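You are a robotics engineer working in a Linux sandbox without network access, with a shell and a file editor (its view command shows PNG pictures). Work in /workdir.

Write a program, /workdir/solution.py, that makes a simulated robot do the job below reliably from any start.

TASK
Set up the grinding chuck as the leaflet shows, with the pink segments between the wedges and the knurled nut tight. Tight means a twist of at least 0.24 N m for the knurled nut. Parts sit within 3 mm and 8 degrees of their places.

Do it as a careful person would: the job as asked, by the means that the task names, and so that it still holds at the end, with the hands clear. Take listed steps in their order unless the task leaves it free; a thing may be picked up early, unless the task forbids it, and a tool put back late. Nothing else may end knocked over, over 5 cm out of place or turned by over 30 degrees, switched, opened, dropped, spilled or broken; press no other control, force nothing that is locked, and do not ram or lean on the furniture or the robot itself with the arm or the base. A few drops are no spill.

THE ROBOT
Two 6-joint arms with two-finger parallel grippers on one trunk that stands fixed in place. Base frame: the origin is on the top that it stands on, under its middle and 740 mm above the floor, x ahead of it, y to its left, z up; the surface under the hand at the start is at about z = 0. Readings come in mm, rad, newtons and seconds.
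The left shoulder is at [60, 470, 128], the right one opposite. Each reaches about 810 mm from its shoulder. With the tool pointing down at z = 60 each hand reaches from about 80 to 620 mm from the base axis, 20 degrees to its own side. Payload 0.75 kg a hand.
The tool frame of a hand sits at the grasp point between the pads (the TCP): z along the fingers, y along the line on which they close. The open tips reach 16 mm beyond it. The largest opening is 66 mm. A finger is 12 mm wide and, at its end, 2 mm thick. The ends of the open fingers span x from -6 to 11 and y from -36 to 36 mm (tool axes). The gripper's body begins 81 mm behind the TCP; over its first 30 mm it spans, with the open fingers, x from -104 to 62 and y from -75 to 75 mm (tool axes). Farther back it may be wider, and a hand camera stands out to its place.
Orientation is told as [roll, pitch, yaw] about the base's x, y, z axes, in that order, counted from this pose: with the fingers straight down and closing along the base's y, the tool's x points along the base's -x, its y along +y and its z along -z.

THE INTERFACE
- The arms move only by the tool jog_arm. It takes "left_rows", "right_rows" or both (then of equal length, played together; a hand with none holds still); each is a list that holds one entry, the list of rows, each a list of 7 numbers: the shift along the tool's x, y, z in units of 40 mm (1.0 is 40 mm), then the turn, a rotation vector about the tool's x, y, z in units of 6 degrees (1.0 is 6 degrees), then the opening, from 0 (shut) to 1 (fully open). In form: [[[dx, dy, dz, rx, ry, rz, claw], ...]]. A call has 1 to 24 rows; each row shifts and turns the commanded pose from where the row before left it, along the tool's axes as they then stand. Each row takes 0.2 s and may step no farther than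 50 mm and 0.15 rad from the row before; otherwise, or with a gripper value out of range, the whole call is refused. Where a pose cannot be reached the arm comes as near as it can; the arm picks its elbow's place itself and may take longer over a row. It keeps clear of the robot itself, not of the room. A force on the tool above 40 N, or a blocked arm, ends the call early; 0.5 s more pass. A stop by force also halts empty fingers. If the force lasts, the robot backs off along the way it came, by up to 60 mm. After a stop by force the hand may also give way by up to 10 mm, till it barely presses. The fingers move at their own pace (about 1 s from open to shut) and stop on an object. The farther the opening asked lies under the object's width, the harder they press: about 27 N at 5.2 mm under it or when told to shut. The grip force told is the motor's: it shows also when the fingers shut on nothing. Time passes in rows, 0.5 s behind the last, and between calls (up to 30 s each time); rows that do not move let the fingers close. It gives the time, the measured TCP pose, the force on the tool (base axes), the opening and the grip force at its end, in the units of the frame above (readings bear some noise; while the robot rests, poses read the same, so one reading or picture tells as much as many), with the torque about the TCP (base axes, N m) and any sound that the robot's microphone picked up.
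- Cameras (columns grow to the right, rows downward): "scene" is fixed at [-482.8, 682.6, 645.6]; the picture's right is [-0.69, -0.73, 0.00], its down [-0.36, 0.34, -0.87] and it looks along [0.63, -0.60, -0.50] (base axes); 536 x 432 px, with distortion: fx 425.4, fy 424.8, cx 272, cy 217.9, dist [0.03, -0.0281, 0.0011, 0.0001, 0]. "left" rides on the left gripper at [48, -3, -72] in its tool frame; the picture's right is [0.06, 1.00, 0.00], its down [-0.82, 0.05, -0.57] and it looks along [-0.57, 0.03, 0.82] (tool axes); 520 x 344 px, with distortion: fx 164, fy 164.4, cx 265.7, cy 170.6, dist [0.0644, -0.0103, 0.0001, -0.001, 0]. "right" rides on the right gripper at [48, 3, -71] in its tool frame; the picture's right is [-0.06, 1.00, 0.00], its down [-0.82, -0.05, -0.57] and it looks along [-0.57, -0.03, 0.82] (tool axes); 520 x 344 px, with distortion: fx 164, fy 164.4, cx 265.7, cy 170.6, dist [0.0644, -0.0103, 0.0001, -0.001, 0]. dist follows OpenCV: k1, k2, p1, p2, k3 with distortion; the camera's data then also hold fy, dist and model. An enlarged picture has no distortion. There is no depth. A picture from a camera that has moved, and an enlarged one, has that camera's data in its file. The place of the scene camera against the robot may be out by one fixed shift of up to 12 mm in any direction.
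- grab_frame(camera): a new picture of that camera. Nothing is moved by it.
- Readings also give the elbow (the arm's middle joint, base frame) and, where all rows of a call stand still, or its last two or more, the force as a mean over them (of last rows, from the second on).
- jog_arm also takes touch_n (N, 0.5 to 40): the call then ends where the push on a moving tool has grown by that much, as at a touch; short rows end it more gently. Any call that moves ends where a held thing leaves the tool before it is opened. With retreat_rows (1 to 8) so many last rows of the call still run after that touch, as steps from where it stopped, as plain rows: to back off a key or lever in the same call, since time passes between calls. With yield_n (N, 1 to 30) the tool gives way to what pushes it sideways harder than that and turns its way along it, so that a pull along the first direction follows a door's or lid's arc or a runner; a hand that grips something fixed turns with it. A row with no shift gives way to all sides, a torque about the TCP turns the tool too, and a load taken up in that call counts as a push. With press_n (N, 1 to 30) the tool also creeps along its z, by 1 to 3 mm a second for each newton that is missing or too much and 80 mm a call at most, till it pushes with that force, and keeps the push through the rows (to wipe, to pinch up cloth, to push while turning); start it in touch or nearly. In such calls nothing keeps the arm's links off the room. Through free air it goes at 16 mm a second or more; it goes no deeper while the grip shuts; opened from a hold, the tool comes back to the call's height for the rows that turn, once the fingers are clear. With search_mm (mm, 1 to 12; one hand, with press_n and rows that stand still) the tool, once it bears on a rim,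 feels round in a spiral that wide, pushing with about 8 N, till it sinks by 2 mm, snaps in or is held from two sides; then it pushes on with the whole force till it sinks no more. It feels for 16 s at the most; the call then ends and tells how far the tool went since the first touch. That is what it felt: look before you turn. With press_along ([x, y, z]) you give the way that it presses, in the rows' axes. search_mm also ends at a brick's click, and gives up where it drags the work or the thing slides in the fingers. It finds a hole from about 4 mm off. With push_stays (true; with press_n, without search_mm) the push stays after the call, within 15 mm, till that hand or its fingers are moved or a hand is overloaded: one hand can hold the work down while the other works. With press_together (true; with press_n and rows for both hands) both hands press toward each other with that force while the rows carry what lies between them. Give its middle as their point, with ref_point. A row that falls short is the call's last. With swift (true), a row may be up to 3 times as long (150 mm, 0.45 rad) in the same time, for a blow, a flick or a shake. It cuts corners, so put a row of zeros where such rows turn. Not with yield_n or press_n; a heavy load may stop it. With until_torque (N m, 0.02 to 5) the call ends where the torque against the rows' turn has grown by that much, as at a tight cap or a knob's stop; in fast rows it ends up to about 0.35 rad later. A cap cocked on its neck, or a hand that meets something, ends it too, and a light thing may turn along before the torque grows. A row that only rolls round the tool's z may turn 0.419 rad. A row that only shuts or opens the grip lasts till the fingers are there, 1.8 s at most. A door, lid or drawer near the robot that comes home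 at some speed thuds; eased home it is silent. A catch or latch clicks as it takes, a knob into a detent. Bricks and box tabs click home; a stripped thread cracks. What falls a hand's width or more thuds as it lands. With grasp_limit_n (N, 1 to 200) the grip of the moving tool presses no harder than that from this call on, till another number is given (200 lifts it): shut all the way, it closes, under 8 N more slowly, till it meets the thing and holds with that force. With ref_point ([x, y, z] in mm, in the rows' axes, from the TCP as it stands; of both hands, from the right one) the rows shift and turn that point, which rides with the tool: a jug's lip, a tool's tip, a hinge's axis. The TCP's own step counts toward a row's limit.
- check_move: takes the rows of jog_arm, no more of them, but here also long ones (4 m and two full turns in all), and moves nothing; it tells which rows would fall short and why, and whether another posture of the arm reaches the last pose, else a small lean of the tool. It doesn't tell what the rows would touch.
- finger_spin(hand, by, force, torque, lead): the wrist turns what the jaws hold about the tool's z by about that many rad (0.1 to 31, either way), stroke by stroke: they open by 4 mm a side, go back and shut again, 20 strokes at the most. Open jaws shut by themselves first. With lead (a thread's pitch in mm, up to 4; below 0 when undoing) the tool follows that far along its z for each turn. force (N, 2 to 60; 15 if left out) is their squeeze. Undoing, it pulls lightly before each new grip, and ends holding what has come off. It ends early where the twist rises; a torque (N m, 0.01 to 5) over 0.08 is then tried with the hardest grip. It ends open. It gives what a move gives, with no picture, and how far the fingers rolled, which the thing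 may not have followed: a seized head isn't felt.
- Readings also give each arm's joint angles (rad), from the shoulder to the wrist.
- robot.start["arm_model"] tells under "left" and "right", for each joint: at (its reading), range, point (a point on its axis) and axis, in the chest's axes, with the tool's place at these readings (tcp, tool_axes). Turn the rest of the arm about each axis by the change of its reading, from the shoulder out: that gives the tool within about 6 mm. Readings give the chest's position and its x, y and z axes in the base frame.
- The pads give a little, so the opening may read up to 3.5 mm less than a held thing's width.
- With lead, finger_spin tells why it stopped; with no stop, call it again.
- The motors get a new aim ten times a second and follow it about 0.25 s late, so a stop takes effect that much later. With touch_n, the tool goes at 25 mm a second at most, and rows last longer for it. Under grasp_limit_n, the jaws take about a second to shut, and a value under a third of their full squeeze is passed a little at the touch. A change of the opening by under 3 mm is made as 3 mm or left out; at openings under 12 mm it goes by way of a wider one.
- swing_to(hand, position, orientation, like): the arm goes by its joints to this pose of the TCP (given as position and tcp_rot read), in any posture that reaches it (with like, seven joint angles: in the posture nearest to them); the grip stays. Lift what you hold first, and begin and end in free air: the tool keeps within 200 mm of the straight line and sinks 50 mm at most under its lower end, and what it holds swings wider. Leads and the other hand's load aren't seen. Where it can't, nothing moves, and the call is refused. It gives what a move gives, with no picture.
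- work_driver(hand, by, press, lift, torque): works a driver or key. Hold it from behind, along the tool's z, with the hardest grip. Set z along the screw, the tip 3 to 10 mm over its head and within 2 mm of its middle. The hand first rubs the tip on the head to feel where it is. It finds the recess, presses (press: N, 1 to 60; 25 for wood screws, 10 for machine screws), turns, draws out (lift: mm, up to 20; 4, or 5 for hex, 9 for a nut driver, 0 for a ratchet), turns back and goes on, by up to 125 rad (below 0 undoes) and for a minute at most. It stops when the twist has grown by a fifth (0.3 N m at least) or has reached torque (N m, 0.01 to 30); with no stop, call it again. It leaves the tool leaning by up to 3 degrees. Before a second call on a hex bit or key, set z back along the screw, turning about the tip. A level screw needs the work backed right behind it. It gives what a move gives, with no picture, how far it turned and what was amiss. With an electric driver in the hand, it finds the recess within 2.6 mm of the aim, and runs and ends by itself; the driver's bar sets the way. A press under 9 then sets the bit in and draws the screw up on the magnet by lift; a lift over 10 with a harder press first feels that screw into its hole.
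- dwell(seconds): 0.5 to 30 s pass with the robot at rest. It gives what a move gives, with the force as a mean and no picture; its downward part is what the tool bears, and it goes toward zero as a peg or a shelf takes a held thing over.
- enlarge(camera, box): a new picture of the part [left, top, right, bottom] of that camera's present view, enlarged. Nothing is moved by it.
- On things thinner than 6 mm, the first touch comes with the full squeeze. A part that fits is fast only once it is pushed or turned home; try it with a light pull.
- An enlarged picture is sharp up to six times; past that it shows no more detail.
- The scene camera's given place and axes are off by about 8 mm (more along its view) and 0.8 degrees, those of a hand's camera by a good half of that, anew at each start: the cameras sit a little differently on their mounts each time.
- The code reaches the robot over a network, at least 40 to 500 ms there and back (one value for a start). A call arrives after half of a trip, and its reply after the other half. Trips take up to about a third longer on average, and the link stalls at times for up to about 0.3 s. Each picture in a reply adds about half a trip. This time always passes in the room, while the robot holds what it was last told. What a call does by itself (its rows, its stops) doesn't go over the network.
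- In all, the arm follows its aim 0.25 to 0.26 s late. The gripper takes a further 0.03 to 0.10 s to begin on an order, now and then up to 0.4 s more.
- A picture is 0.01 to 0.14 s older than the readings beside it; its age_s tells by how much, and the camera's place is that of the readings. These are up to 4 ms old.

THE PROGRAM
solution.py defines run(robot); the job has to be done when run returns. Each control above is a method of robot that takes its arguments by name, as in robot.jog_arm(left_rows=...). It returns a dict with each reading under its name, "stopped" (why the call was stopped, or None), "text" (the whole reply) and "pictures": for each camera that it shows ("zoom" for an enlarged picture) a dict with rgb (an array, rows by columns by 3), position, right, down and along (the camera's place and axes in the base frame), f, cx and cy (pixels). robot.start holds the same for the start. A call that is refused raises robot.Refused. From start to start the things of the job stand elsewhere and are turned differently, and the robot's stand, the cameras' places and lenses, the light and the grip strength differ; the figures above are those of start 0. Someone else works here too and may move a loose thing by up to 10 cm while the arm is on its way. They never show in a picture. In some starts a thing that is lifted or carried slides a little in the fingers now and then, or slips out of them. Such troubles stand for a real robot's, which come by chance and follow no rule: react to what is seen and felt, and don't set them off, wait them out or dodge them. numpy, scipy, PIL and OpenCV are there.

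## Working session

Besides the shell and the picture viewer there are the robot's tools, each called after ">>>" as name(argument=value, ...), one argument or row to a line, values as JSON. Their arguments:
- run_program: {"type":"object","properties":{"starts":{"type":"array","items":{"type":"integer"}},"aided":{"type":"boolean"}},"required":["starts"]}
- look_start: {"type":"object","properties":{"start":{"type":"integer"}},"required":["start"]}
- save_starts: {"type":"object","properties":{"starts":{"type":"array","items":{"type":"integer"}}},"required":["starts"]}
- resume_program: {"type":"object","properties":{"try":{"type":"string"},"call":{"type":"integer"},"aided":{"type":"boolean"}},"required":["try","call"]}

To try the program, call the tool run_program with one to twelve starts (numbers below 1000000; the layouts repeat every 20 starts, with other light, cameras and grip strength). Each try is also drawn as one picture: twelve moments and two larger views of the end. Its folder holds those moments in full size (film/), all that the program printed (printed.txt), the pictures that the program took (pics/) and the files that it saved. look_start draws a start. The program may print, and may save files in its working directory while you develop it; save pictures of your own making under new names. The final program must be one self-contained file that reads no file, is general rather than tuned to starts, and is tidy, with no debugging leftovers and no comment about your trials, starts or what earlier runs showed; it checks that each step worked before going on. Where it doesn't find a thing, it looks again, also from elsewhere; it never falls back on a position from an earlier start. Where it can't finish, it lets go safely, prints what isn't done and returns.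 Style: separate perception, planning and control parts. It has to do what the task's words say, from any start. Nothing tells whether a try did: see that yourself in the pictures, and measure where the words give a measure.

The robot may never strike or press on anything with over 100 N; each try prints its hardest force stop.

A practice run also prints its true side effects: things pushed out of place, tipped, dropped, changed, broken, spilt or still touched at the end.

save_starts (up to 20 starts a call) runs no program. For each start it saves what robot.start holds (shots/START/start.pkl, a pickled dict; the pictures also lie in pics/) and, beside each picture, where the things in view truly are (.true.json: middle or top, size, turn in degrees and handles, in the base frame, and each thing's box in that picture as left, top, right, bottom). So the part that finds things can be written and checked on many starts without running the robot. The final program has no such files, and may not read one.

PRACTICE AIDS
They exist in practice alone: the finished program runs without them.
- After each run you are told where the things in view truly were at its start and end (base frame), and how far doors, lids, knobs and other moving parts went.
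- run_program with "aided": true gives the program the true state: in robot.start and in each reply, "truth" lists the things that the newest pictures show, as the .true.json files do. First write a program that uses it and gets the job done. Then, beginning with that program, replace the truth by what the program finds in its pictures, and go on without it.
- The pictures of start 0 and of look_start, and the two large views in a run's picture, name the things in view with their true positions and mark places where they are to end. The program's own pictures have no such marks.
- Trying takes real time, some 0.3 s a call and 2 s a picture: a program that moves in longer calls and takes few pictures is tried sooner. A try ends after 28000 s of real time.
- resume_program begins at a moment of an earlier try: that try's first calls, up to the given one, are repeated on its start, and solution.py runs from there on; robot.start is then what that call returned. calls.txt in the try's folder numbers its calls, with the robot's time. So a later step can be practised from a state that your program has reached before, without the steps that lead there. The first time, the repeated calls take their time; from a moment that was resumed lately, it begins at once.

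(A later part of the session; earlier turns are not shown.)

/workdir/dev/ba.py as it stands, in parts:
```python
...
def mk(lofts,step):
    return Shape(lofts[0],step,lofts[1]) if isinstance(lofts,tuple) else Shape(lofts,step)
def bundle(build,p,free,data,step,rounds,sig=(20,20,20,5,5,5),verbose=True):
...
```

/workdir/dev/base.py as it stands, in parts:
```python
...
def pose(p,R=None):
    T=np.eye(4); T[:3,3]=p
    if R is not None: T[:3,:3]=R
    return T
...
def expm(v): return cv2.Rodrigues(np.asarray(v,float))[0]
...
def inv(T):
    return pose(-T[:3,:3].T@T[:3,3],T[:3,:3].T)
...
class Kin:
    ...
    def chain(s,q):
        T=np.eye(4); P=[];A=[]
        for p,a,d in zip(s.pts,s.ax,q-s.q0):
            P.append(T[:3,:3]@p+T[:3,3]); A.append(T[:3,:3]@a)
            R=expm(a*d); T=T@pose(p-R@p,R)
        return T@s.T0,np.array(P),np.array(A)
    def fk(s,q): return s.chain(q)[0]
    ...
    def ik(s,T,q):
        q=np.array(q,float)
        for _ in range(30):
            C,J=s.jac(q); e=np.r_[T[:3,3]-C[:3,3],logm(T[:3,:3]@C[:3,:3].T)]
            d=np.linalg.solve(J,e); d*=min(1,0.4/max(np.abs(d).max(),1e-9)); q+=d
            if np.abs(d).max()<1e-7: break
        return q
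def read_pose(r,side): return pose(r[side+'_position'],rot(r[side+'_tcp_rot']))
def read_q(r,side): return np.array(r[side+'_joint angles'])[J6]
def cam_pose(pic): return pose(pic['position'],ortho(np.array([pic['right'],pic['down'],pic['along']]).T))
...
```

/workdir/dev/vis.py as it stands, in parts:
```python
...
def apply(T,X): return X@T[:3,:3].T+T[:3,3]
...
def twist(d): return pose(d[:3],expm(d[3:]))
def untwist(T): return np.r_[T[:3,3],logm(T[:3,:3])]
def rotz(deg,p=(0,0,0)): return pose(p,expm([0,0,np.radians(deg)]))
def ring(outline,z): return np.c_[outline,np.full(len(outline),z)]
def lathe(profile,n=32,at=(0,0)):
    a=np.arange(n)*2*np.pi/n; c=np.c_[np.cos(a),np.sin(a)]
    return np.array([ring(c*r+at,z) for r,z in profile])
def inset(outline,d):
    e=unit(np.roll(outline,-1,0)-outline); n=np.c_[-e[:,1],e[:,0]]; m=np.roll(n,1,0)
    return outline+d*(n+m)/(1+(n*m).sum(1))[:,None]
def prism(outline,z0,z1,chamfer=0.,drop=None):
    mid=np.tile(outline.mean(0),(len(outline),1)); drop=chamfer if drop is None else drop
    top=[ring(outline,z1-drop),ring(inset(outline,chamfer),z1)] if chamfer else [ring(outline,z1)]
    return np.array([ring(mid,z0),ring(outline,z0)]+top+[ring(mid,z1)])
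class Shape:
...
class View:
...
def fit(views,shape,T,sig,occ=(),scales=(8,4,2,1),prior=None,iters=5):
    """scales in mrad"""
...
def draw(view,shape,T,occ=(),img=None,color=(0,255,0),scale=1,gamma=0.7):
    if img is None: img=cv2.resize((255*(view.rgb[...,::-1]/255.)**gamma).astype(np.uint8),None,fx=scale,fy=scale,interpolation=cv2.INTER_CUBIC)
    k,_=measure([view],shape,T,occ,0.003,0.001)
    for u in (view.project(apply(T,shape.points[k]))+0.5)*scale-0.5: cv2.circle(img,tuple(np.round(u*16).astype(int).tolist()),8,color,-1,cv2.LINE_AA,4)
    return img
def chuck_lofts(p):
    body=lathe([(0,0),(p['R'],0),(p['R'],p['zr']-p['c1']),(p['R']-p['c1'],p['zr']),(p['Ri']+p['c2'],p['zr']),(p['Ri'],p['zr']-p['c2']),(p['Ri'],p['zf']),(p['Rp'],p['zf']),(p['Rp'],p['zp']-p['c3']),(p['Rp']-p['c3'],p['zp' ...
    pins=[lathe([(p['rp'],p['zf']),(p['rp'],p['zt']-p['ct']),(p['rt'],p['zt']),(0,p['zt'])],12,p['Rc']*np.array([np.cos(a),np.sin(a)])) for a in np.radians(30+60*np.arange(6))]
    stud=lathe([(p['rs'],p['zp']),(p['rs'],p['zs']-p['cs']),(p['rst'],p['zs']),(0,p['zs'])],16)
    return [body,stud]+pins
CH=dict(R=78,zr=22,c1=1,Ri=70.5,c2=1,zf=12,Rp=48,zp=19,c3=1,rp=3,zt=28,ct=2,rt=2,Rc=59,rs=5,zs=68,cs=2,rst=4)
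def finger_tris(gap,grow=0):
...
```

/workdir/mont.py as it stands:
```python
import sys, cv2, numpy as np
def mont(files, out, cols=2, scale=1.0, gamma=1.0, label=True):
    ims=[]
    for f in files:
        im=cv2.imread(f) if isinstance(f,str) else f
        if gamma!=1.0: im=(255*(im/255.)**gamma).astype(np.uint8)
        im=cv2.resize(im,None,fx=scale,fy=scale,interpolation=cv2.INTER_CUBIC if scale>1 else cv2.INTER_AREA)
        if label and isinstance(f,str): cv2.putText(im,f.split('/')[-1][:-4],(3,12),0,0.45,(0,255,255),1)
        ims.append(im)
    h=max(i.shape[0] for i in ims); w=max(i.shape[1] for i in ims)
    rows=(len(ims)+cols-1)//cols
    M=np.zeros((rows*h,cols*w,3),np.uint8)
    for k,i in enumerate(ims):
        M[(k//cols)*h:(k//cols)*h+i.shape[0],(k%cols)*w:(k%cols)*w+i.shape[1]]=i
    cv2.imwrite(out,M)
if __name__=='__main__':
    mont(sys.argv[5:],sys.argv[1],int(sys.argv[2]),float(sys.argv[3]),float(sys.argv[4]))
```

View /workdir/v/a.png

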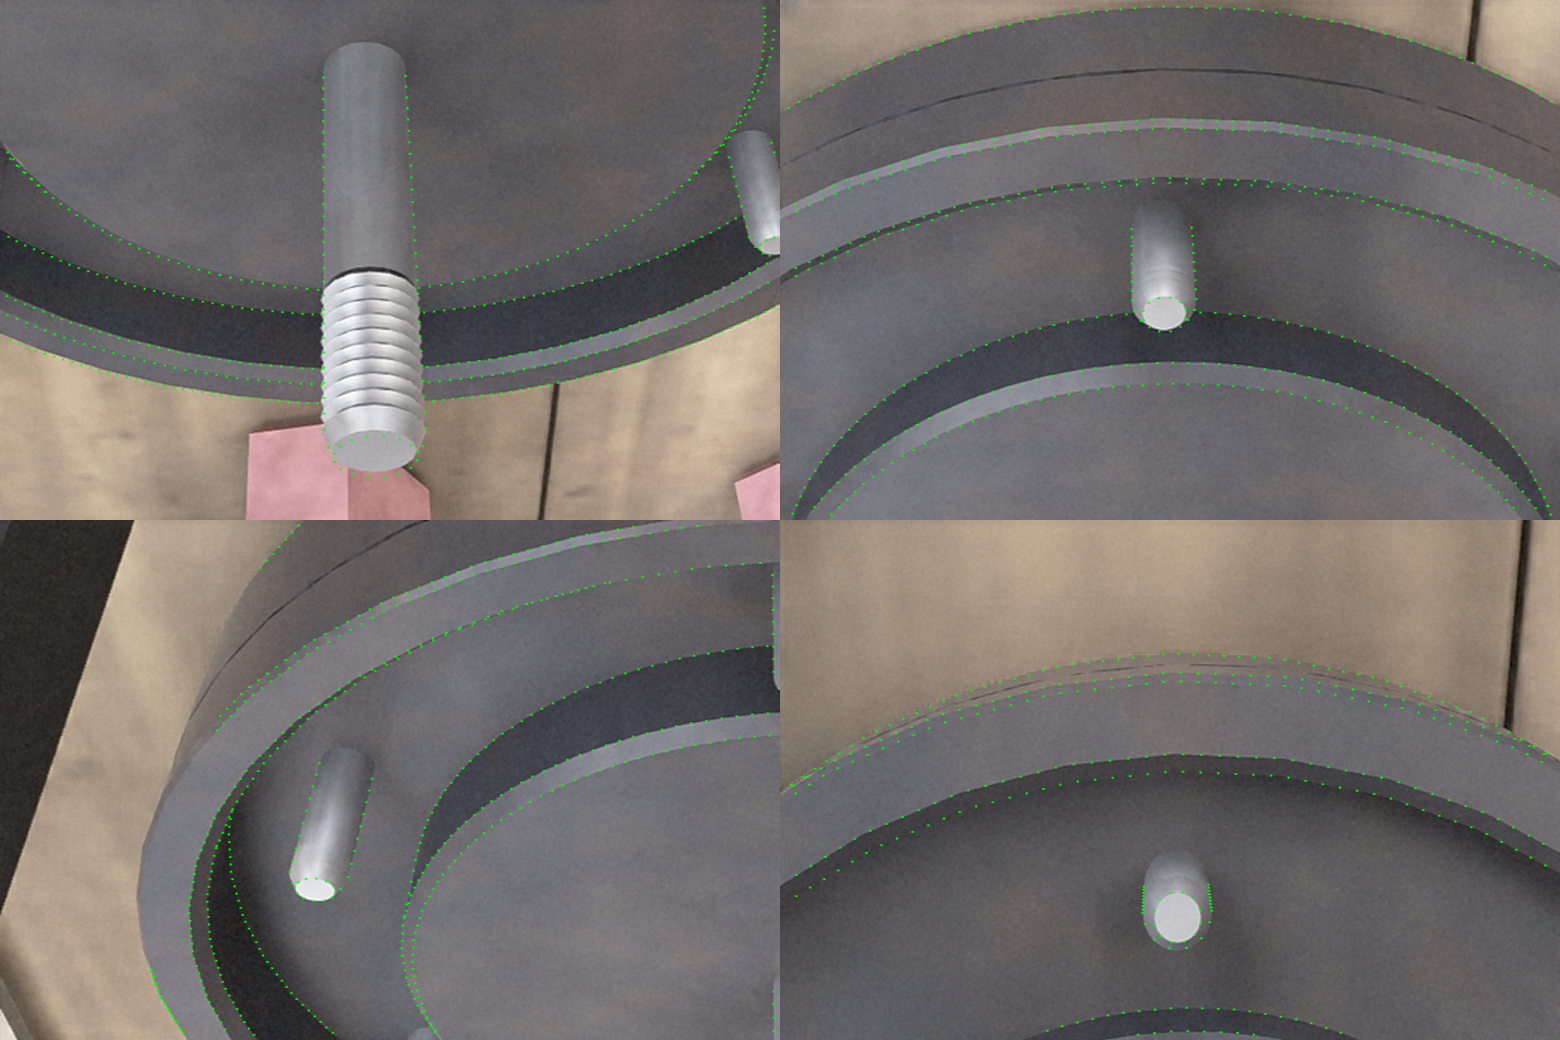

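```bash
cd /workdir; python3 - <<'EOF'
s=open('dev/vis.py').read()
s=s.replace("CH=dict(R=78,zr=22,c1=1,Ri=70.5,c2=1,zf=12,Rp=48,zp=19,c3=1,rp=3,zt=28,ct=2,rt=2,Rc=59,rs=5,zs=68,cs=2,rst=4)","CH=dict(R=78,zr=23,c1=.6,Ri=70.5,c2=1.5,zf=13,Rp=48.5,zp=23,c3=1.5,rp=3.05,zt=28,ct=1.7,rt=2.15,Rc=60,rs=4.9,zs=67.3,cs=1.9,rst=4.05)")
s=s.replace("(0,p['zt'])],12,","(0,p['zt'])],16,")
open('dev/vis.py','w').write(s)
EOF
cat > dev/t3.py <<'EOF'
import sys,time; sys.path[:0]=['/workdir/dev','/workdir']
from vis import *
np.set_printoptions(precision=2,suppress=True,linewidth=200)
S=Shape(chuck_lofts(CH),2.5); W=pose([165,0,0])
for run in sys.argv[1:]:
    L=pickle.load(open(f'runs/{run}/log.pkl','rb')); out=[]
    for e in L:
        if e['kind']!='pics': continue
        vs=[View(p) for p in e['pics']]; T0=inv(vs[0].read)@pose([0,0,8])@W
        tool=inv(vs[0].read)@read_pose(e['r'],e['side']); occ=apply(tool,finger_tris(66,3))
        T,sc,n,H=fit(vs[:1],S,T0,[20,20,20,5,5,5],occ,(60,40,25,15))
        T,sc,n,H=fit(vs[1:],S,T,[20,20,20,5,5,5],occ,(12,8,5),prior=T0)
        best=None
        for a in (0,-5,5,-10,10):
            c=fit(vs[1:],S,T@rotz(a),[20,20,20,5,5,5],occ,(5,3),prior=T0)
            if best is None or c[1]>best[1]: best=c
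        T,sc,n,H=fit(vs[1:],S,best[0],[20,20,20,5,5,5],occ,(2,1.5,1),prior=T0)
        out.append(dict(side=e['side'],tag=e['tag'],T=T,score=sc,H=H,r=e['r'],read=[v.read for v in vs],cmd=e['cmd']))
    pickle.dump((L[0]['r'],out),open(f'dev/cal_{run}.pkl','wb'))
    print(np.round([o['score'] for o in out],2))
EOF
python3 dev/t3.py 004_start0 004_start3
cat > dev/t4.py <<'EOF'
import sys,time; sys.path[:0]=['/workdir/dev','/workdir']
from vis import *
from scipy.optimize import least_squares
np.set_printoptions(precision=2,suppress=True,linewidth=220)
W=pose([165,0,0])
for run in sys.argv[1:]:
  st,out=pickle.load(open(f'dev/cal_{run}.pkl','rb'))
  for side in('right','left'):
    K=Kin(st,side); O=[o for o in out if o['side']==side and o['score']>0.5]
    X=inv(read_pose(st,side))@cam_pose(st['pictures'][side])
    for o in O:
        o['tool']=o['read'][-1]@inv(X); o['q']=K.ik(o['tool'],read_q(o['r'],side))
        T,P,A=K.chain(o['q']); g=np.array([0,0,-1.])
        com=[(P[1]+P[2])/2,(P[2]+P[4])/2,P[4]+(T[:3,3]-P[4])*0.45]; m=[.8,.8,.7]
        o['tau']=np.array([sum(mm*9.81e-3*np.cross(c-P[j],g)@A[j] for c,mm,k in zip(com,m,(1,2,5)) if j<=k) for j in range(6)])
    def res(x):
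        r=[]
        for o in O:
            q=o['q']+x[6:12]*1e-3+np.r_[0,x[12:14],0,0,0]*1e-3*(o['tau']-O[0]['tau'])
            C=W@inv(o['T']); pred=K.fk(q)@X@twist(np.r_[x[:3],x[3:6]*1e-3])
            d=untwist(inv(C@inv(X))@pred@inv(X)); R=o['tool'][:3,:3]
            r.append(np.r_[R@d[:3],R@d[3:]*1e3/3])
        return np.r_[np.ravel(r),x*0.01]
    s=least_squares(res,np.zeros(14),loss='soft_l1'); r=s.fun[:-14].reshape(-1,6)*[1,1,1,3,3,3]
    print(run,side,len(O),s.x,'\n rms',r.std(0))
    if side=='right' and run==sys.argv[1]:
        for o,rr in zip(O,r):
            C=W@inv(o['T'])@inv(X@twist(np.r_[s.x[:3],s.x[3:6]*1e-3]))
            print(o['tag'],o['q'],(K.ik(C,o['q'])-o['q'])*1e3,rr)
EOF
python3 dev/t4.py 004_start0 004_start3
```

```text
[0.71 0.73 0.7  0.71 0.75 0.67 0.76 0.72 0.74 0.72 0.75 0.74 0.76 0.74 0.72 0.71 0.73 0.72 0.74 0.7  0.7  0.72 0.71 0.71 0.73 0.7  0.71 0.73 0.73 0.76 0.73 0.72 0.73 0.72 0.72 0.74 0.7  0.69 0.72
 0.73 0.72 0.73 0.73 0.73 0.73 0.73 0.71 0.73 0.72 0.73 0.73 0.72 0.73 0.73 0.72 0.72 0.72 0.72 0.7  0.73 0.73 0.73 0.74 0.75 0.76 0.75 0.34 0.72 0.72 0.28 0.3  0.71 0.23 0.72 0.39 0.73 0.74 0.28
 0.73 0.71 0.72 0.75 0.76 0.74 0.71 0.74 0.73 0.71 0.72 0.69 0.71 0.71 0.71 0.71 0.72 0.72 0.73 0.77 0.75 0.76 0.75 0.75 0.75 0.75 0.75 0.75 0.75 0.75 0.75 0.75 0.75 0.75 0.75 0.75 0.75 0.75 0.75
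 0.75 0.75 0.76 0.75 0.75 0.74 0.75]
[0.71 0.71 0.7  0.73 0.75 0.68 0.76 0.74 0.74 0.72 0.74 0.74 0.77 0.75 0.73 0.74 0.73 0.74 0.73 0.69 0.7  0.71 0.69 0.73 0.68 0.7  0.73 0.73 0.74 0.73 0.73 0.72 0.73 0.72 0.72 0.72 0.71 0.68 0.72
 0.72 0.73 0.72 0.73 0.73 0.72 0.72 0.72 0.71 0.72 0.73 0.73 0.72 0.73 0.73 0.71 0.66 0.73 0.73 0.72 0.73 0.73 0.73 0.72 0.74 0.73 0.72 0.7  0.72 0.68 0.72 0.7  0.69 0.7  0.7  0.68 0.69 0.72 0.72
 0.72 0.7  0.69 0.69 0.7  0.69 0.69 0.7  0.71 0.68 0.66 0.65 0.66 0.7  0.68 0.69 0.67 0.68 0.68 0.73 0.71 0.7  0.72 0.72 0.73 0.72 0.71 0.72 0.71 0.72 0.72 0.71 0.71 0.72 0.72 0.72 0.72 0.72 0.71
 0.72 0.7  0.72 0.72 0.72 0.72 0.72]
004_start0 right 62 [ -3.04  -4.25  11.07  -2.57   6.29 -20.9   -3.61  -1.88  -1.14  18.54  -2.33 -20.93   0.03   2.54] 
 rms [0.14 0.15 0.17 0.73 0.57 0.59]
cal [ 1.31  0.39  1.45 -0.01  1.32 -0.08] [ -2.92  -2.02   0.09  18.12  -3.68 -21.04] [ 0.24 -0.    0.29 -0.13  0.46 -0.91]
cal [ 1.31  0.58  1.03 -0.01  1.63 -0.09] [ -4.2   -3.39   1.79  19.26  -3.84 -21.54] [-0.05  0.32  0.04 -0.51 -0.65  0.03]
cal [ 1.28  0.33  1.46 -0.01  1.39  0.41] [ -3.6   -0.11  -3.96  18.56   0.26 -21.88] [-0.07 -0.23 -0.06  1.38 -0.53 -0.95]
cal [ 1.4   0.59  1.04 -0.05  1.53  0.53] [ -3.75  -3.21   0.57  18.65  -2.55 -20.82] [ 0.01  0.27 -0.27 -0.18 -0.07  0.25]
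cal [ 1.37  0.35  1.46 -0.01  1.37  1.02] [ -3.29  -0.87  -2.52  17.98  -1.26 -20.38] [-0.01 -0.15  0.04  0.79  0.39  0.1 ]
cal [1.36 0.64 0.89 0.03 1.6  1.01] [ -4.64  -2.09  -1.05  19.61  -1.47 -21.68] [-0.27  0.2  -0.21  0.05 -1.11  0.19]
cal [ 1.32  0.48  1.34 -0.01  1.36  1.49] [ -3.18  -1.31  -0.95  18.33  -3.24 -21.1 ] [ 0.11 -0.16  0.32 -0.1   0.24 -0.64]
cal [ 1.37  0.41  1.35 -0.04  1.34  1.55] [ -4.09  -2.14  -1.28  19.38  -1.92 -22.53] [-0.06 -0.01 -0.24 -0.39 -0.66 -0.97]
cal [ 1.33  0.41  1.34 -0.02  1.4   2.02] [ -2.9   -1.89  -0.55  18.05  -2.37 -21.14] [ 0.24  0.03  0.11  0.48  0.37 -1.  ]
cal [1.25 0.42 1.32 0.08 1.47 1.93] [ -4.38  -2.08   0.38  19.36  -3.36 -21.94] [-0.14  0.19  0.3  -0.23 -0.82  0.  ]
cal [ 1.3   0.41  1.33 -0.01  1.43  2.52] [ -4.    -1.31  -2.13  18.91  -0.9  -21.13] [-0.09  0.04 -0.08  0.7  -0.62  0.26]
cal [ 1.37  0.51  1.16 -0.01  1.6   2.6 ] [ -4.1   -0.85  -3.51  18.92  -0.63 -20.93] [-0.19 -0.19 -0.25  0.12 -0.42  0.52]
cal [ 1.34  0.41  1.46 -0.02  1.32  2.04] [ -3.75  -2.2   -0.49  18.5   -3.1  -22.06] [-0.06  0.06  0.07 -0.32  0.09 -1.01]
cal [ 1.34  0.41  1.31 -0.07  1.51  2.04] [ -3.18  -1.87   0.29  18.44  -4.28 -20.72] [ 0.13 -0.13  0.41 -0.58  0.27 -0.35]
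cal [ 1.35  0.64  0.98 -0.01  1.54  1.36] [ -4.7   -2.02  -0.84  19.73  -2.   -20.75] [-0.29  0.15 -0.09 -0.18 -1.18  1.32]
cal [ 1.35  0.46  1.24 -0.    1.38  1.35] [ -3.3   -2.48  -0.85  18.13  -1.58 -20.82] [ 0.11  0.12 -0.31  0.19  0.36 -0.26]
cal [ 1.32  0.48  1.24 -0.01  1.44  0.63] [ -3.14  -1.97  -1.29  17.89  -1.36 -20.29] [ 0.12  0.08 -0.16  0.66  0.47  0.07]
cal [ 1.34  0.62  0.94 -0.04  1.68  0.64] [ -3.94  -0.58  -2.81  19.46  -0.44 -21.19] [ 0.03  0.01  0.09  1.01 -1.26  0.12]
cal [ 1.33  0.68  0.96 -0.01  1.51 -0.07] [ -4.12   1.    -5.39  19.25   1.72 -21.19] [-0.15 -0.06  0.16  2.04 -1.34  0.31]
cal [ 1.25  0.44  1.29  0.05  1.53 -0.15] [ -3.91  -2.41   1.02  18.44  -3.77 -21.7 ] [-0.08  0.27  0.36  0.08  0.   -0.38]
cal [ 1.33  0.39  1.37 -0.01  1.42 -0.58] [ -3.38  -1.96  -0.72  17.86  -2.92 -20.63] [-0.05 -0.03  0.06 -0.15  0.75 -0.07]
cal [ 1.38  0.42  1.28 -0.12  1.45 -0.53] [ -2.42  -2.85   0.53  17.32  -3.   -19.15] [ 0.34  0.11 -0.06 -0.11  1.27  0.36]
cal [ 1.31  0.33  1.48 -0.02  1.37 -1.13] [ -3.2   -0.72  -2.72  17.59  -0.58 -20.32] [-0.04 -0.06  0.05  1.52  0.52 -0.01]
cal [ 1.31  0.66  1.    0.1   1.52 -1.14] [ -3.97  -1.54  -0.91  18.76  -2.05 -21.3 ] [-0.12  0.1   0.14  0.43 -0.38 -0.  ]
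cal [ 1.36  0.45  1.26 -0.01  1.47 -1.61] [ -3.71  -0.3   -3.17  18.95  -0.84 -20.49] [-0.02 -0.23  0.1   0.71 -0.58  0.61]
cal [ 1.37  0.54  1.18  0.03  1.36 -1.61] [ -3.43  -1.12  -2.01  17.67  -1.05 -19.41] [-0.09  0.01  0.03  1.02  0.54  1.16]
cal [ 1.34  0.52  1.19 -0.01  1.48 -2.15] [ -3.57  -0.67  -2.55  18.74  -0.92 -20.42] [ 0.03 -0.1   0.11  0.9  -0.43  0.51]
cal [ 1.38  0.67  0.91 -0.04  1.68 -2.12] [ -2.73  -0.7   -3.23  17.7   -0.85 -19.74] [ 0.23 -0.21 -0.07  0.56  0.87  0.33]
cal [ 1.34  0.53  1.15 -0.02  1.51 -2.67] [ -2.95  -1.49  -2.14  17.54  -1.26 -20.2 ] [ 0.1  -0.09 -0.17  0.5   0.92 -0.04]
cal [ 1.28  0.3   1.5  -0.03  1.3  -2.73] [ -3.66  -2.32  -0.24  19.35  -2.68 -20.36] [ 0.18  0.07  0.03 -0.31 -0.75  0.81]
cal [ 1.38  0.41  1.42 -0.02  1.33 -1.93] [ -3.14  -2.36   0.03  18.42  -3.03 -20.5 ] [ 0.22  0.11  0.11 -0.02  0.12 -0.07]
cal [ 1.32  0.76  0.82  0.04  1.69 -1.99] [ -3.58  -3.93   3.25  17.91  -5.8  -20.93] [-0.08  0.13  0.16 -1.09  0.97  0.11]
cal [ 1.35  0.46  1.32 -0.01  1.4  -1.27] [ -3.93  -2.33  -0.33  18.69  -2.86 -20.98] [-0.1   0.1  -0.01 -0.31 -0.07  0.3 ]
cal [ 1.35  0.45  1.29  0.    1.52 -1.27] [ -4.6   -2.65   0.71  19.19  -4.26 -20.74] [-0.3   0.14  0.18 -1.02 -0.34  1.32]
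cal [ 1.38  0.65  0.97 -0.01  1.53 -0.54] [ -3.87   0.51  -5.07  18.66   1.45 -20.36] [-0.14 -0.07 -0.02  1.82 -0.54  0.84]
cal [ 1.31  0.65  0.95  0.03  1.69 -0.61] [ -4.64  -6.54   8.13  19.89  -8.86 -21.33] [-0.06  0.59  0.29 -2.42 -0.69  0.93]
cal [ 1.3   0.44  1.41 -0.01  1.34 -0.1 ] [ -3.32  -1.05  -1.63  18.61  -1.91 -21.23] [ 0.14 -0.05  0.26  0.74 -0.32 -0.56]
cal [ 1.37  0.43  1.3   0.    1.47 -0.03] [ -3.12  -2.64  -0.08  18.2   -3.31 -19.69] [ 0.16 -0.01 -0.08 -0.68  0.6   0.69]
joint [ 1.38  0.46  1.29 -0.01  1.4  -0.04] [ -3.8   -1.91  -1.54  18.83  -2.29 -21.01] [-0.06 -0.13 -0.19 -0.62 -0.15  0.16]
joint [ 1.36  0.46  1.29 -0.02  1.4  -0.04] [ -3.34  -1.31  -2.23  18.39  -1.47 -20.7 ] [ 0.06 -0.16 -0.1   0.2   0.11 -0.07]
joint [ 1.33  0.46  1.29 -0.01  1.39 -0.04] [ -3.47  -1.84  -0.64  18.57  -3.12 -20.7 ] [ 0.05 -0.09  0.11 -0.42  0.1   0.09]
joint [ 1.36  0.47  1.3  -0.01  1.39 -0.04] [ -3.72  -2.14  -0.71  18.41  -2.95 -21.51] [-0.1  -0.05 -0.05 -0.57  0.27 -0.5 ]
joint [ 1.35  0.49  1.29 -0.01  1.41 -0.04] [ -3.33  -2.21  -0.33  18.5   -3.03 -20.74] [ 0.13  0.    0.05 -0.31  0.13 -0.1 ]
joint [ 1.35  0.49  1.29 -0.01  1.4  -0.04] [ -3.35  -1.84  -0.75  18.28  -3.22 -20.48] [ 0.04 -0.12  0.1  -0.48  0.41  0.13]
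joint [ 1.36  0.48  1.29 -0.02  1.4  -0.04] [ -3.74  -1.44  -1.41  18.4   -2.83 -21.32] [-0.14 -0.17  0.09 -0.43  0.24 -0.28]
joint [ 1.36  0.48  1.29 -0.01  1.4  -0.04] [ -4.06  -2.17  -1.    18.83  -2.26 -21.55] [-0.15  0.04 -0.15 -0.3  -0.23 -0.12]
joint [ 1.36  0.48  1.31 -0.01  1.4  -0.04] [ -3.73  -0.42  -4.41  18.88   0.23 -20.9 ] [-0.06 -0.32 -0.28  0.56 -0.49  0.22]
joint [ 1.36  0.48  1.3  -0.01  1.4  -0.04] [ -3.41  -2.73  -0.15  18.41  -2.71 -20.87] [ 0.1   0.11 -0.16 -0.33  0.22 -0.17]
joint [ 1.36  0.47  1.27 -0.01  1.4  -0.04] [ -3.2   -3.07   0.24  18.03  -3.5  -20.87] [ 0.1   0.01 -0.24 -1.02  0.79 -0.45]
joint [ 1.36  0.47  1.29 -0.01  1.4  -0.04] [ -3.3   -1.9   -0.92  18.26  -2.24 -20.47] [0.1  0.01 0.   0.19 0.24 0.1 ]
joint [ 1.36  0.47  1.29  0.03  1.4  -0.04] [ -4.02  -2.22   0.13  18.93  -3.87 -21.26] [-0.13 -0.    0.16 -0.85 -0.16  0.23]
joint [ 1.35  0.47  1.29 -0.01  1.4  -0.04] [ -3.59  -2.04  -1.17  18.94  -2.16 -20.63] [ 0.09 -0.04 -0.13 -0.27 -0.33  0.35]
joint [ 1.35  0.47  1.29 -0.06  1.4  -0.04] [ -3.44  -1.58  -1.76  18.6   -1.84 -21.1 ] [ 0.07 -0.12 -0.09 -0.   -0.06 -0.3 ]
joint [ 1.36  0.47  1.29 -0.01  1.4  -0.04] [ -3.72  -2.04  -1.42  18.81  -2.01 -20.9 ] [-0.01 -0.05 -0.21 -0.33 -0.19  0.19]
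joint [ 1.35  0.47  1.3  -0.01  1.45 -0.04] [ -3.07  -2.13  -1.08  18.66  -2.42 -19.97] [ 0.26 -0.09 -0.11 -0.34  0.04  0.43]
joint [ 1.36  0.47  1.29 -0.01  1.41 -0.04] [ -3.69  -1.89  -0.93  18.78  -2.53 -21.42] [ 0.   -0.03  0.01 -0.21 -0.2  -0.37]
joint [ 1.36  0.47  1.29 -0.02  1.36 -0.04] [ -3.92  -2.9    0.53  18.91  -3.71 -21.93] [-0.06  0.09 -0.08 -1.   -0.09 -0.62]
joint [ 1.35  0.47  1.29 -0.01  1.4  -0.04] [ -3.17  -2.3   -0.21  18.39  -2.8  -21.04] [ 0.2   0.05  0.02 -0.08  0.16 -0.58]
joint [ 1.35  0.47  1.29 -0.01  1.4   0.01] [ -3.5   -2.52   0.01  17.49  -3.05 -22.73] [-0.13  0.13 -0.02 -0.1   1.04 -2.12]
joint [ 1.35  0.47  1.29 -0.01  1.4  -0.04] [ -3.56  -2.02  -1.33  17.95  -2.12 -20.92] [-0.11 -0.02 -0.17 -0.12  0.63 -0.15]
joint [ 1.36  0.47  1.29 -0.01  1.4  -0.08] [ -3.62  -2.23  -0.66  18.8   -2.55 -20.95] [ 0.06  0.02 -0.07 -0.3  -0.19  0.04]
joint [ 1.36  0.47  1.29 -0.01  1.4  -0.05] [ -3.34  -1.53  -1.47  18.38  -2.26 -20.67] [ 0.06 -0.12  0.03 -0.02  0.18 -0.04]
004_start0 left 56 [ -1.95   4.12   5.24  -3.36  -4.51   2.13   1.66  10.39  -9.34 -38.81  18.48  -4.24  -0.81  -2.22] 
 rms [0.26 0.26 0.17 1.05 0.7  0.6 ]
004_start3 right 62 [  0.55  -0.63  11.74   0.08 -12.54  11.18 -12.17 -22.22  13.08  51.98 -19.42  16.5    0.94   5.77] 
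 rms [ 0.28  0.35  0.21  1.74  1.12 14.14]
004_start3 left 62 [  0.01   1.35  -4.33  -5.28   0.84 -19.57   7.7    4.05  -1.09 -21.25  -2.84  16.4   -0.29  -2.95] 
 rms [0.17 0.26 0.19 1.51 1.12 0.69]
```

```bash
cd /workdir; cat >> dev/vis.py <<'EOF'
def sector(p,n=6):
    y=np.linspace(-p['wo'],p['wo'],n+1)
    return np.vstack([[p['xi'],-p['wi']],np.c_[p['xo']-p['sag']*(y/p['wo'])**2,y],[p['xi'],p['wi']]])
WE=dict(xi=-10.5,wi=11,wo=15,xo=9.5,sag=1.65,h=22,c=1,d=1,rh=3.6,rc=4.8,dc=1.2)
def wedge_lofts(p):
    return [prism(sector(p),0,p['h'],p['c'],p['d'])],[lathe([(p['rc']+1,p['h']),(p['rc'],p['h']),(p['rh'],p['h']-p['dc']),(p['rh'],p['h']-p['dc']-.1)],20)]
SE=dict(xi=-10.5,wi=15,wo=20.5,xo=9.5,sag=3.1,h=64,c=1.5,d=1.5)
def seg_lofts(p): return [prism(sector(p,8),0,p['h'],p['c'],p['d'])]
NU=dict(R=16,h=15,c=.7,r=5.3,c2=1,cb=.2)
WA=dict(R=12,h=8,c=.6,r=5.6,c2=1,cb=.2)
def ring_lofts(p):
    R,h,c,r,c2=p['R'],p['h'],p['c'],p['r'],p['c2']
    return [lathe([(r,1),(r,0),(R,0),(R,h-c),(R-c,h),(r+c2,h),(r,h-c2),(r,1)],32)]
ST=dict(L=66,w=7,t=6,k=3.5,Rd=30,td=6.1,Rh=14,h=16,c=.5,r=5.6,c2=1)
def star_lofts(p):
    L,w,k=p['L'],p['w'],p['k']; Rd=p['Rd']; a0=np.arcsin(w/Rd); pts=[]
    for i in range(6):
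        arm=[[L-k,-w],[L,-w+k],[L,w-k],[L-k,w]]+[[Rd*np.cos(a),Rd*np.sin(a)] for a in np.linspace(a0,np.pi/3-a0,5)]
        pts.append(np.array(arm)@expm([0,0,i*np.pi/3])[:2,:2].T)
    Rh,h,c,r,c2=p['Rh'],p['h'],p['c'],p['r'],p['c2']
    return [prism(np.vstack(pts),0,p['t']),lathe([(Rh+1,p['t']),(Rh,p['t']),(Rh,h-c),(Rh-c,h),(r+c2,h),(r,h-c2),(r,p['t'])],32)]
EOF
cat > dev/t5.py <<'EOF'
import sys,time; sys.path[:0]=['/workdir/dev','/workdir']
from ba import *
from mont import mont
np.set_printoptions(precision=2,suppress=True,linewidth=200)
L=pickle.load(open('runs/005_start0/log.pkl','rb')); st=L[0]['r']
cal={'right':np.array([-3.04,-4.25,11.07,-2.57,6.29,-20.9,-3.61,-1.88,-1.14,18.54,-2.33,-20.93]),'left':np.array([-1.95,4.12,5.24,-3.36,-4.51,2.13,1.66,10.39,-9.34,-38.81,18.48,-4.24])}
def truecam(e):
    side=e['side']; K=Kin(st,side); X=inv(read_pose(st,side))@cam_pose(st['pictures'][side]); x=cal[side]
    q=K.ik(read_pose(e['r'],side),read_q(e['r'],side))
    return K.fk(q+x[6:]*1e-3)@X@twist(np.r_[x[:3],x[3:6]*1e-3]),X@twist(np.r_[x[:3],x[3:6]*1e-3])
ims=[]
for tag,build,p,W,fix in [('wedge',wedge_lofts,WE,rotz(2,[62,-207,0]),['h']),('seg',seg_lofts,SE,rotz(155,[75,259,0]),['h']),('nut',ring_lofts,NU,rotz(0,[201,-247,0]),['R','cb']),('washer',ring_lofts,WA,rotz(0,[210,-120,0]),['R','cb']),('star',star_lofts,ST,rotz(-19,[279,314,0]),['L','td'])]:
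    S=mk(build(p),1.2); data=[]
    for e in L:
        if e['kind']!='pics' or e['tag']!=tag: continue
        vs=[View(x) for x in e['pics']]; C,X=truecam(e); T0=inv(C)@W
        occ=apply(inv(X),finger_tris(66,4)); best=None
        for a in ([0,30] if tag=='star' else [0]):
          for dx in(-3,0,3):
            for dy in(-3,0,3):
                c=fit(vs,S,T0@rotz(a,[dx,dy,0]),[10,10,3,.3,.3,5],occ,(15,8,4,2,1.5))
                if best is None or c[1]>best[1]: best=c
        T=best[0]; d=untwist(inv(W)@C@T); print(tag,d[:3],np.degrees(d[3:]),round(best[1],2))
        data.append(dict(views=vs,T=T,occ=occ,prior=T,sig=(10,10,10,.5,.5,5)))
    q=bundle(build,p,[k for k in p if k not in fix+['c','d','c2']],data,0.8,[3,3,2,2,1.5,1.5],verbose=False)
    q=bundle(build,q,[k for k in p if k not in fix],data,0.8,[1,1,1,.8,.8,.8],verbose=False); print({k:round(v,2) for k,v in q.items()})
    S=mk(build(q),0.8)
    for d in data[:3]: print((d['T'].shape,round(d['score'],2)),end=''); ims.append(draw(d['views'][0 if tag=='star' else min(2,len(d['views'])-1)],S,d['T'],d['occ'],scale=1))
    print([round(float((truecam(e)[0]@d['T'])[2,3]),1) for e,d in zip([e for e in L if e['kind']=='pics' and e['tag']==tag],data)])
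mont(ims,'v/a.png',3)
EOF
python3 dev/t5.py
```

```text
wedge [ 1.57 -0.41 -1.78] [-0.02 -0.19  0.06] 0.61
wedge [ 1.52  0.09 -0.95] [-0.08 -0.21 -0.38] 0.57
wedge [ 1.5   0.63 -0.46] [-0.23 -0.02  0.2 ] 0.5
wedge [ 0.81  2.05 -1.41] [-0.    0.17  0.07] 0.55
wedge [ 0.09  1.58 -1.71] [0.01 0.35 0.13] 0.62
wedge [1.63 0.19 0.31] [-0.12 -0.03  0.33] 0.64
sd {'xi': 0.09, 'wi': 0.09, 'wo': 0.12, 'xo': 0.09, 'sag': 0.07, 'rh': 0.05, 'rc': 0.05, 'dc': 0.12}
sd {'xi': 0.06, 'wi': 0.06, 'wo': 0.08, 'xo': 0.06, 'sag': 0.04, 'c': 0.02, 'd': 0.04, 'rh': 0.03, 'rc': 0.03, 'dc': 0.07}
{'xi': -11.09, 'wi': 11.5, 'wo': 15.89, 'xo': 10.55, 'sag': 1.71, 'h': 22, 'c': 1.27, 'd': 1.43, 'rh': 3.54, 'rc': 4.83, 'dc': 1.35}
((4, 4), np.float64(0.82))((4, 4), np.float64(0.72))((4, 4), np.float64(0.75))[-8.1, -7.8, -8.2, -7.8, -8.0, -7.4]
seg [2.98 2.85 2.43] [-0.15  0.12  0.56] 0.6
seg [3.78 3.   3.26] [0.06 0.52 0.29] 0.67
seg [3.13 1.72 4.  ] [ 0.11 -0.05  0.56] 0.6
seg [1.68 0.32 4.37] [-0.1  -0.17  0.48] 0.68
seg [1.92 1.44 2.43] [ 0.08 -0.28  0.68] 0.67
seg [3.34 1.91 4.33] [0.36 0.15 0.35] 0.64
sd {'xi': 0.97, 'wi': 0.11, 'wo': 0.14, 'xo': 0.97, 'sag': 0.06}
sd {'xi': 0.97, 'wi': 0.07, 'wo': 0.09, 'xo': 0.97, 'sag': 0.03, 'c': 0.02, 'd': 0.04}
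{'xi': -11.15, 'wi': 15.55, 'wo': 21.02, 'xo': 9.86, 'sag': 3.1, 'h': 64, 'c': 1.87, 'd': 1.87}
((4, 4), np.float64(0.75))((4, 4), np.float64(0.76))((4, 4), np.float64(0.73))[-1.2, -0.6, -1.2, -0.2, -1.5, 0.5]
nut [ 1.03 -0.35 -0.34] [ 0.03 -0.32  0.02] 0.81
nut [ 1.67  0.16 -0.25] [ 0.28 -0.19 -0.27] 0.77
nut [ 1.15  0.6  -0.2 ] [0.3  0.03 0.64] 0.76
nut [ 0.85  1.55 -0.46] [0.25 0.19 0.08] 0.79
nut [-0.08  1.19  0.13] [0.03 0.39 0.52] 0.78
nut [ 1.31  1.25 -0.53] [ 0.27  0.03 -0.13] 0.8
sd {'h': 0.13, 'r': 0.02}
sd {'h': 0.08, 'c': 0.01, 'r': 0.02, 'c2': 0.02}
{'R': 16, 'h': 14.47, 'c': 0.56, 'r': 5.36, 'c2': 1.0, 'cb': 0.2}
((4, 4), np.float64(0.75))((4, 4), np.float64(0.72))((4, 4), np.float64(0.68))[-0.1, 0.2, -0.0, -0.0, 0.4, 0.0]
washer [-0.28  0.47 -0.56] [ 0.01 -0.14  0.38] 0.71
washer [ 0.41  0.8  -0.39] [ 0.1  -0.08 -0.1 ] 0.72
washer [ 0.37  1.46 -0.54] [0.13 0.   0.08] 0.71
washer [ 0.52  1.58 -0.41] [ 0.09 -0.02 -0.24] 0.71
sd {'h': 0.13, 'r': 0.03}
sd {'h': 0.08, 'c': 0.02, 'r': 0.02, 'c2': 0.03}
{'R': 12, 'h': 7.3, 'c': 0.6, 'r': 5.55, 'c2': 1.0, 'cb': 0.2}
((4, 4), np.float64(0.68))((4, 4), np.float64(0.7))((4, 4), np.float64(0.69))[0.1, 0.6, 0.2, 0.7]
star [-3.54 -0.03 11.03] [ 0.24 -0.03 -0.09] 0.53
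star [-5.68  3.04 13.68] [-0.32 -0.33 -0.21] 0.57
star [-2.13  4.53 10.52] [-0.29 -0.12  0.1 ] 0.52
star [ 1.49  6.96 11.68] [-0.39  0.09 -0.16] 0.57
star [ 4.    3.86 10.92] [-0.02  0.2  -0.11] 0.51
star [-3.    7.96 12.77] [-0.16 -0.21  0.02] 0.56
sd {'w': 0.01, 't': 0.08, 'k': 0.08, 'Rd': 0.03, 'Rh': 0.02, 'h': 0.09, 'r': 0.02}
sd {'w': 0.01, 't': 0.05, 'k': 0.07, 'Rd': 0.02, 'Rh': 0.01, 'h': 0.06, 'c': 0.01, 'r': 0.02, 'c2': 0.02}
{'L': 66, 'w': 7.57, 't': 3.03, 'k': 3.94, 'Rd': 30.07, 'td': 6.1, 'Rh': 14.14, 'h': 14.0, 'c': 0.61, 'r': 5.18, 'c2': 0.97}
((4, 4), np.float64(0.69))((4, 4), np.float64(0.65))((4, 4), np.float64(0.72))[13.3, 17.2, 12.7, 15.3, 13.0, 17.0]
```

View /workdir/v/a.png

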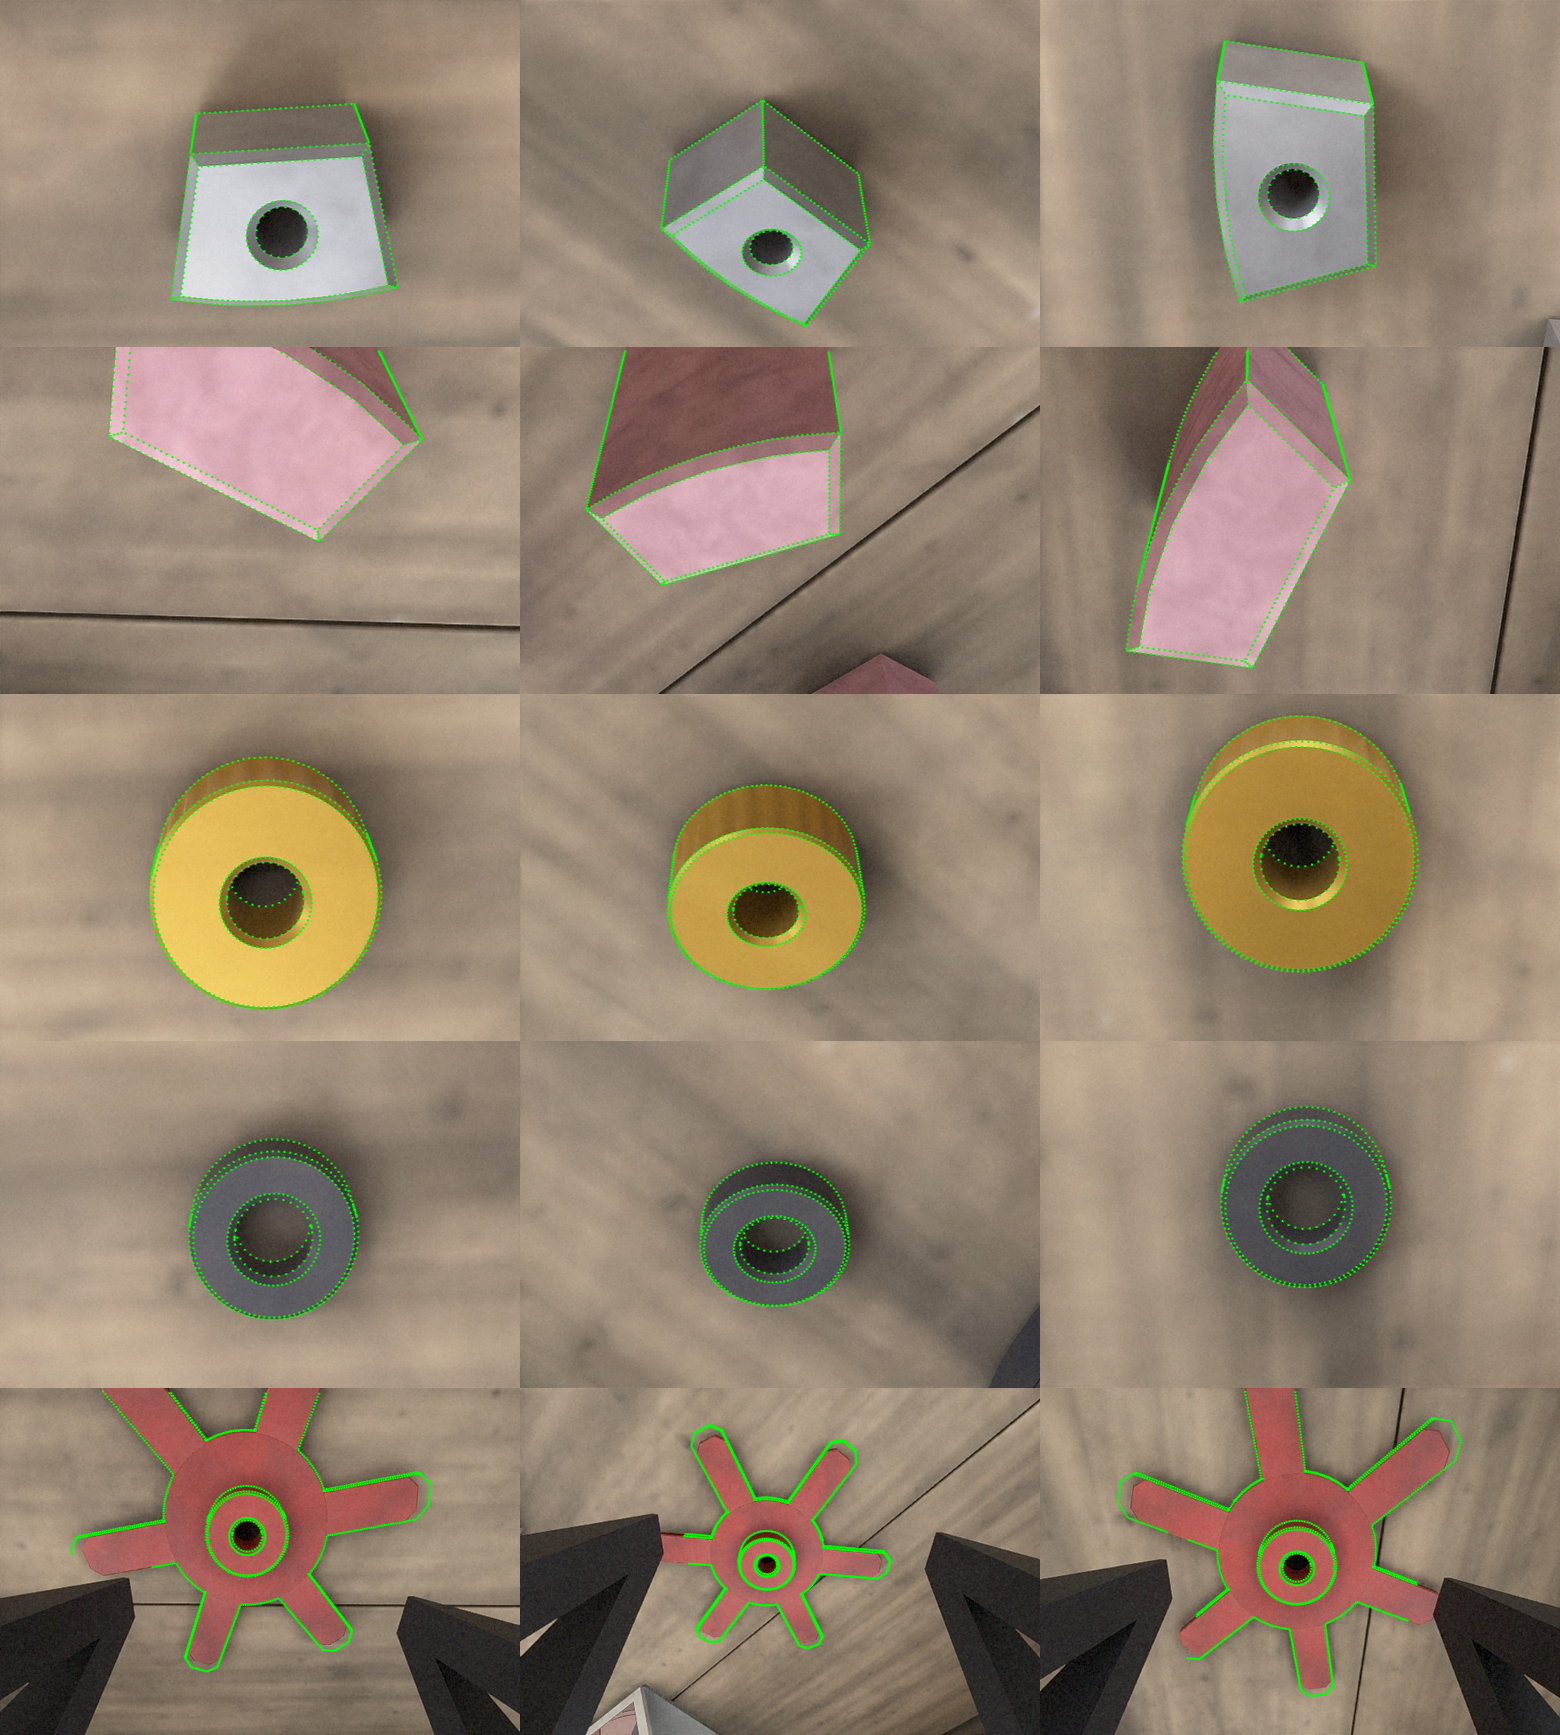

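```bash
cd /workdir; python3 - <<'EOF'
s=open('dev/vis.py').read()
s=s.replace("""    return np.array([ring(mid,z0),ring(outline,z0)]+top+[ring(mid,z1)])""","""    foot=[ring(inset(outline,chamfer),z0),ring(outline,z0+drop)] if chamfer else [ring(outline,z0)]
    return np.array([ring(mid,z0)]+foot+top+[ring(mid,z1)])""")
s=s.replace("WE=dict(xi=-10.5,wi=11,wo=15,xo=9.5,sag=1.65,h=22,c=1,d=1,rh=3.6,rc=4.8,dc=1.2)","WE=dict(xi=-10.48,wi=10.87,wo=15,xo=9.97,sag=1.62,h=22,c=1.2,d=1.2,rh=3.35,rc=4.56,dc=1.2)")
s=s.replace("SE=dict(xi=-10.5,wi=15,wo=20.5,xo=9.5,sag=3.1,h=64,c=1.5,d=1.5)","SE=dict(xi=-10.5,wi=15.1,wo=20.4,xo=9.9,sag=3.0,h=64,c=1.8,d=1.8)")
s=s.replace("[(r,1),(r,0),(R,0),(R,h-c),(R-c,h),(r+c2,h),(r,h-c2),(r,1)]","[(r,h/2),(r,c2),(r+c2,0),(R-c,0),(R,c),(R,h-c),(R-c,h),(r+c2,h),(r,h-c2),(r,h/2)]")
s=s.replace("ST=dict(L=66,w=7,t=6,k=3.5,Rd=30,td=6.1,Rh=14,h=16,c=.5,r=5.6,c2=1)","ST=dict(L=66,w=8,t=4,k=4,Rd=32.4,td=6.1,Rh=15.2,h=16,c=.6,r=5.6,c2=1)")
s=s.replace("NU=dict(R=16,h=15,c=.7,r=5.3","NU=dict(R=16,h=15,c=.6,r=5.35")
open('dev/vis.py','w').write(s)
s=open('dev/t5.py').read()
s=s.replace("WE,rotz(2,[62,-207,0]),['h']","WE,rotz(2,[62,-207,0]),['h']").replace("['L','td']","['h','td']").replace("for d in data[:3]: print((d['T'].shape,round(d['score'],2)),end=''); ims","for d in data[:3]: ims").replace("; print(tag,d[:3],np.degrees(d[3:]),round(best[1],2))","").replace("mont(ims,'v/a.png',3)","mont(ims[-3:],'v/a.png',3)")
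open('dev/t5.py','w').write(s)
EOF
python3 dev/t5.py | grep -v '^sd'
```

```text
{'xi': -10.45, 'wi': 10.83, 'wo': 14.97, 'xo': 9.94, 'sag': 1.62, 'h': 22, 'c': 1.19, 'd': 1.34, 'rh': 3.33, 'rc': 4.55, 'dc': 1.26}
[-0.6, -0.4, -0.7, -0.3, -0.5, 0.1]
{'xi': -10.54, 'wi': 15.15, 'wo': 20.48, 'xo': 9.93, 'sag': 3.03, 'h': 64, 'c': 1.82, 'd': 1.81}
[2.2, 2.8, 2.2, 3.2, 1.9, 4.0]
{'R': 16, 'h': 15.07, 'c': 0.56, 'r': 5.33, 'c2': 1.03, 'cb': 0.2}
[-0.7, -0.4, -0.7, -0.6, -0.2, -0.6]
{'R': 12, 'h': 8.02, 'c': 0.59, 'r': 5.54, 'c2': 1.03, 'cb': 0.2}
[-0.7, -0.2, -0.5, -0.1]
{'L': 70.64, 'w': 8.64, 't': 3.47, 'k': 4.33, 'Rd': 34.31, 'td': 6.1, 'Rh': 16.13, 'h': 16, 'c': 0.69, 'r': 5.92, 'c2': 1.11}
[-7.4, -9.0, -7.6, -9.8, -7.8, -9.0]
```

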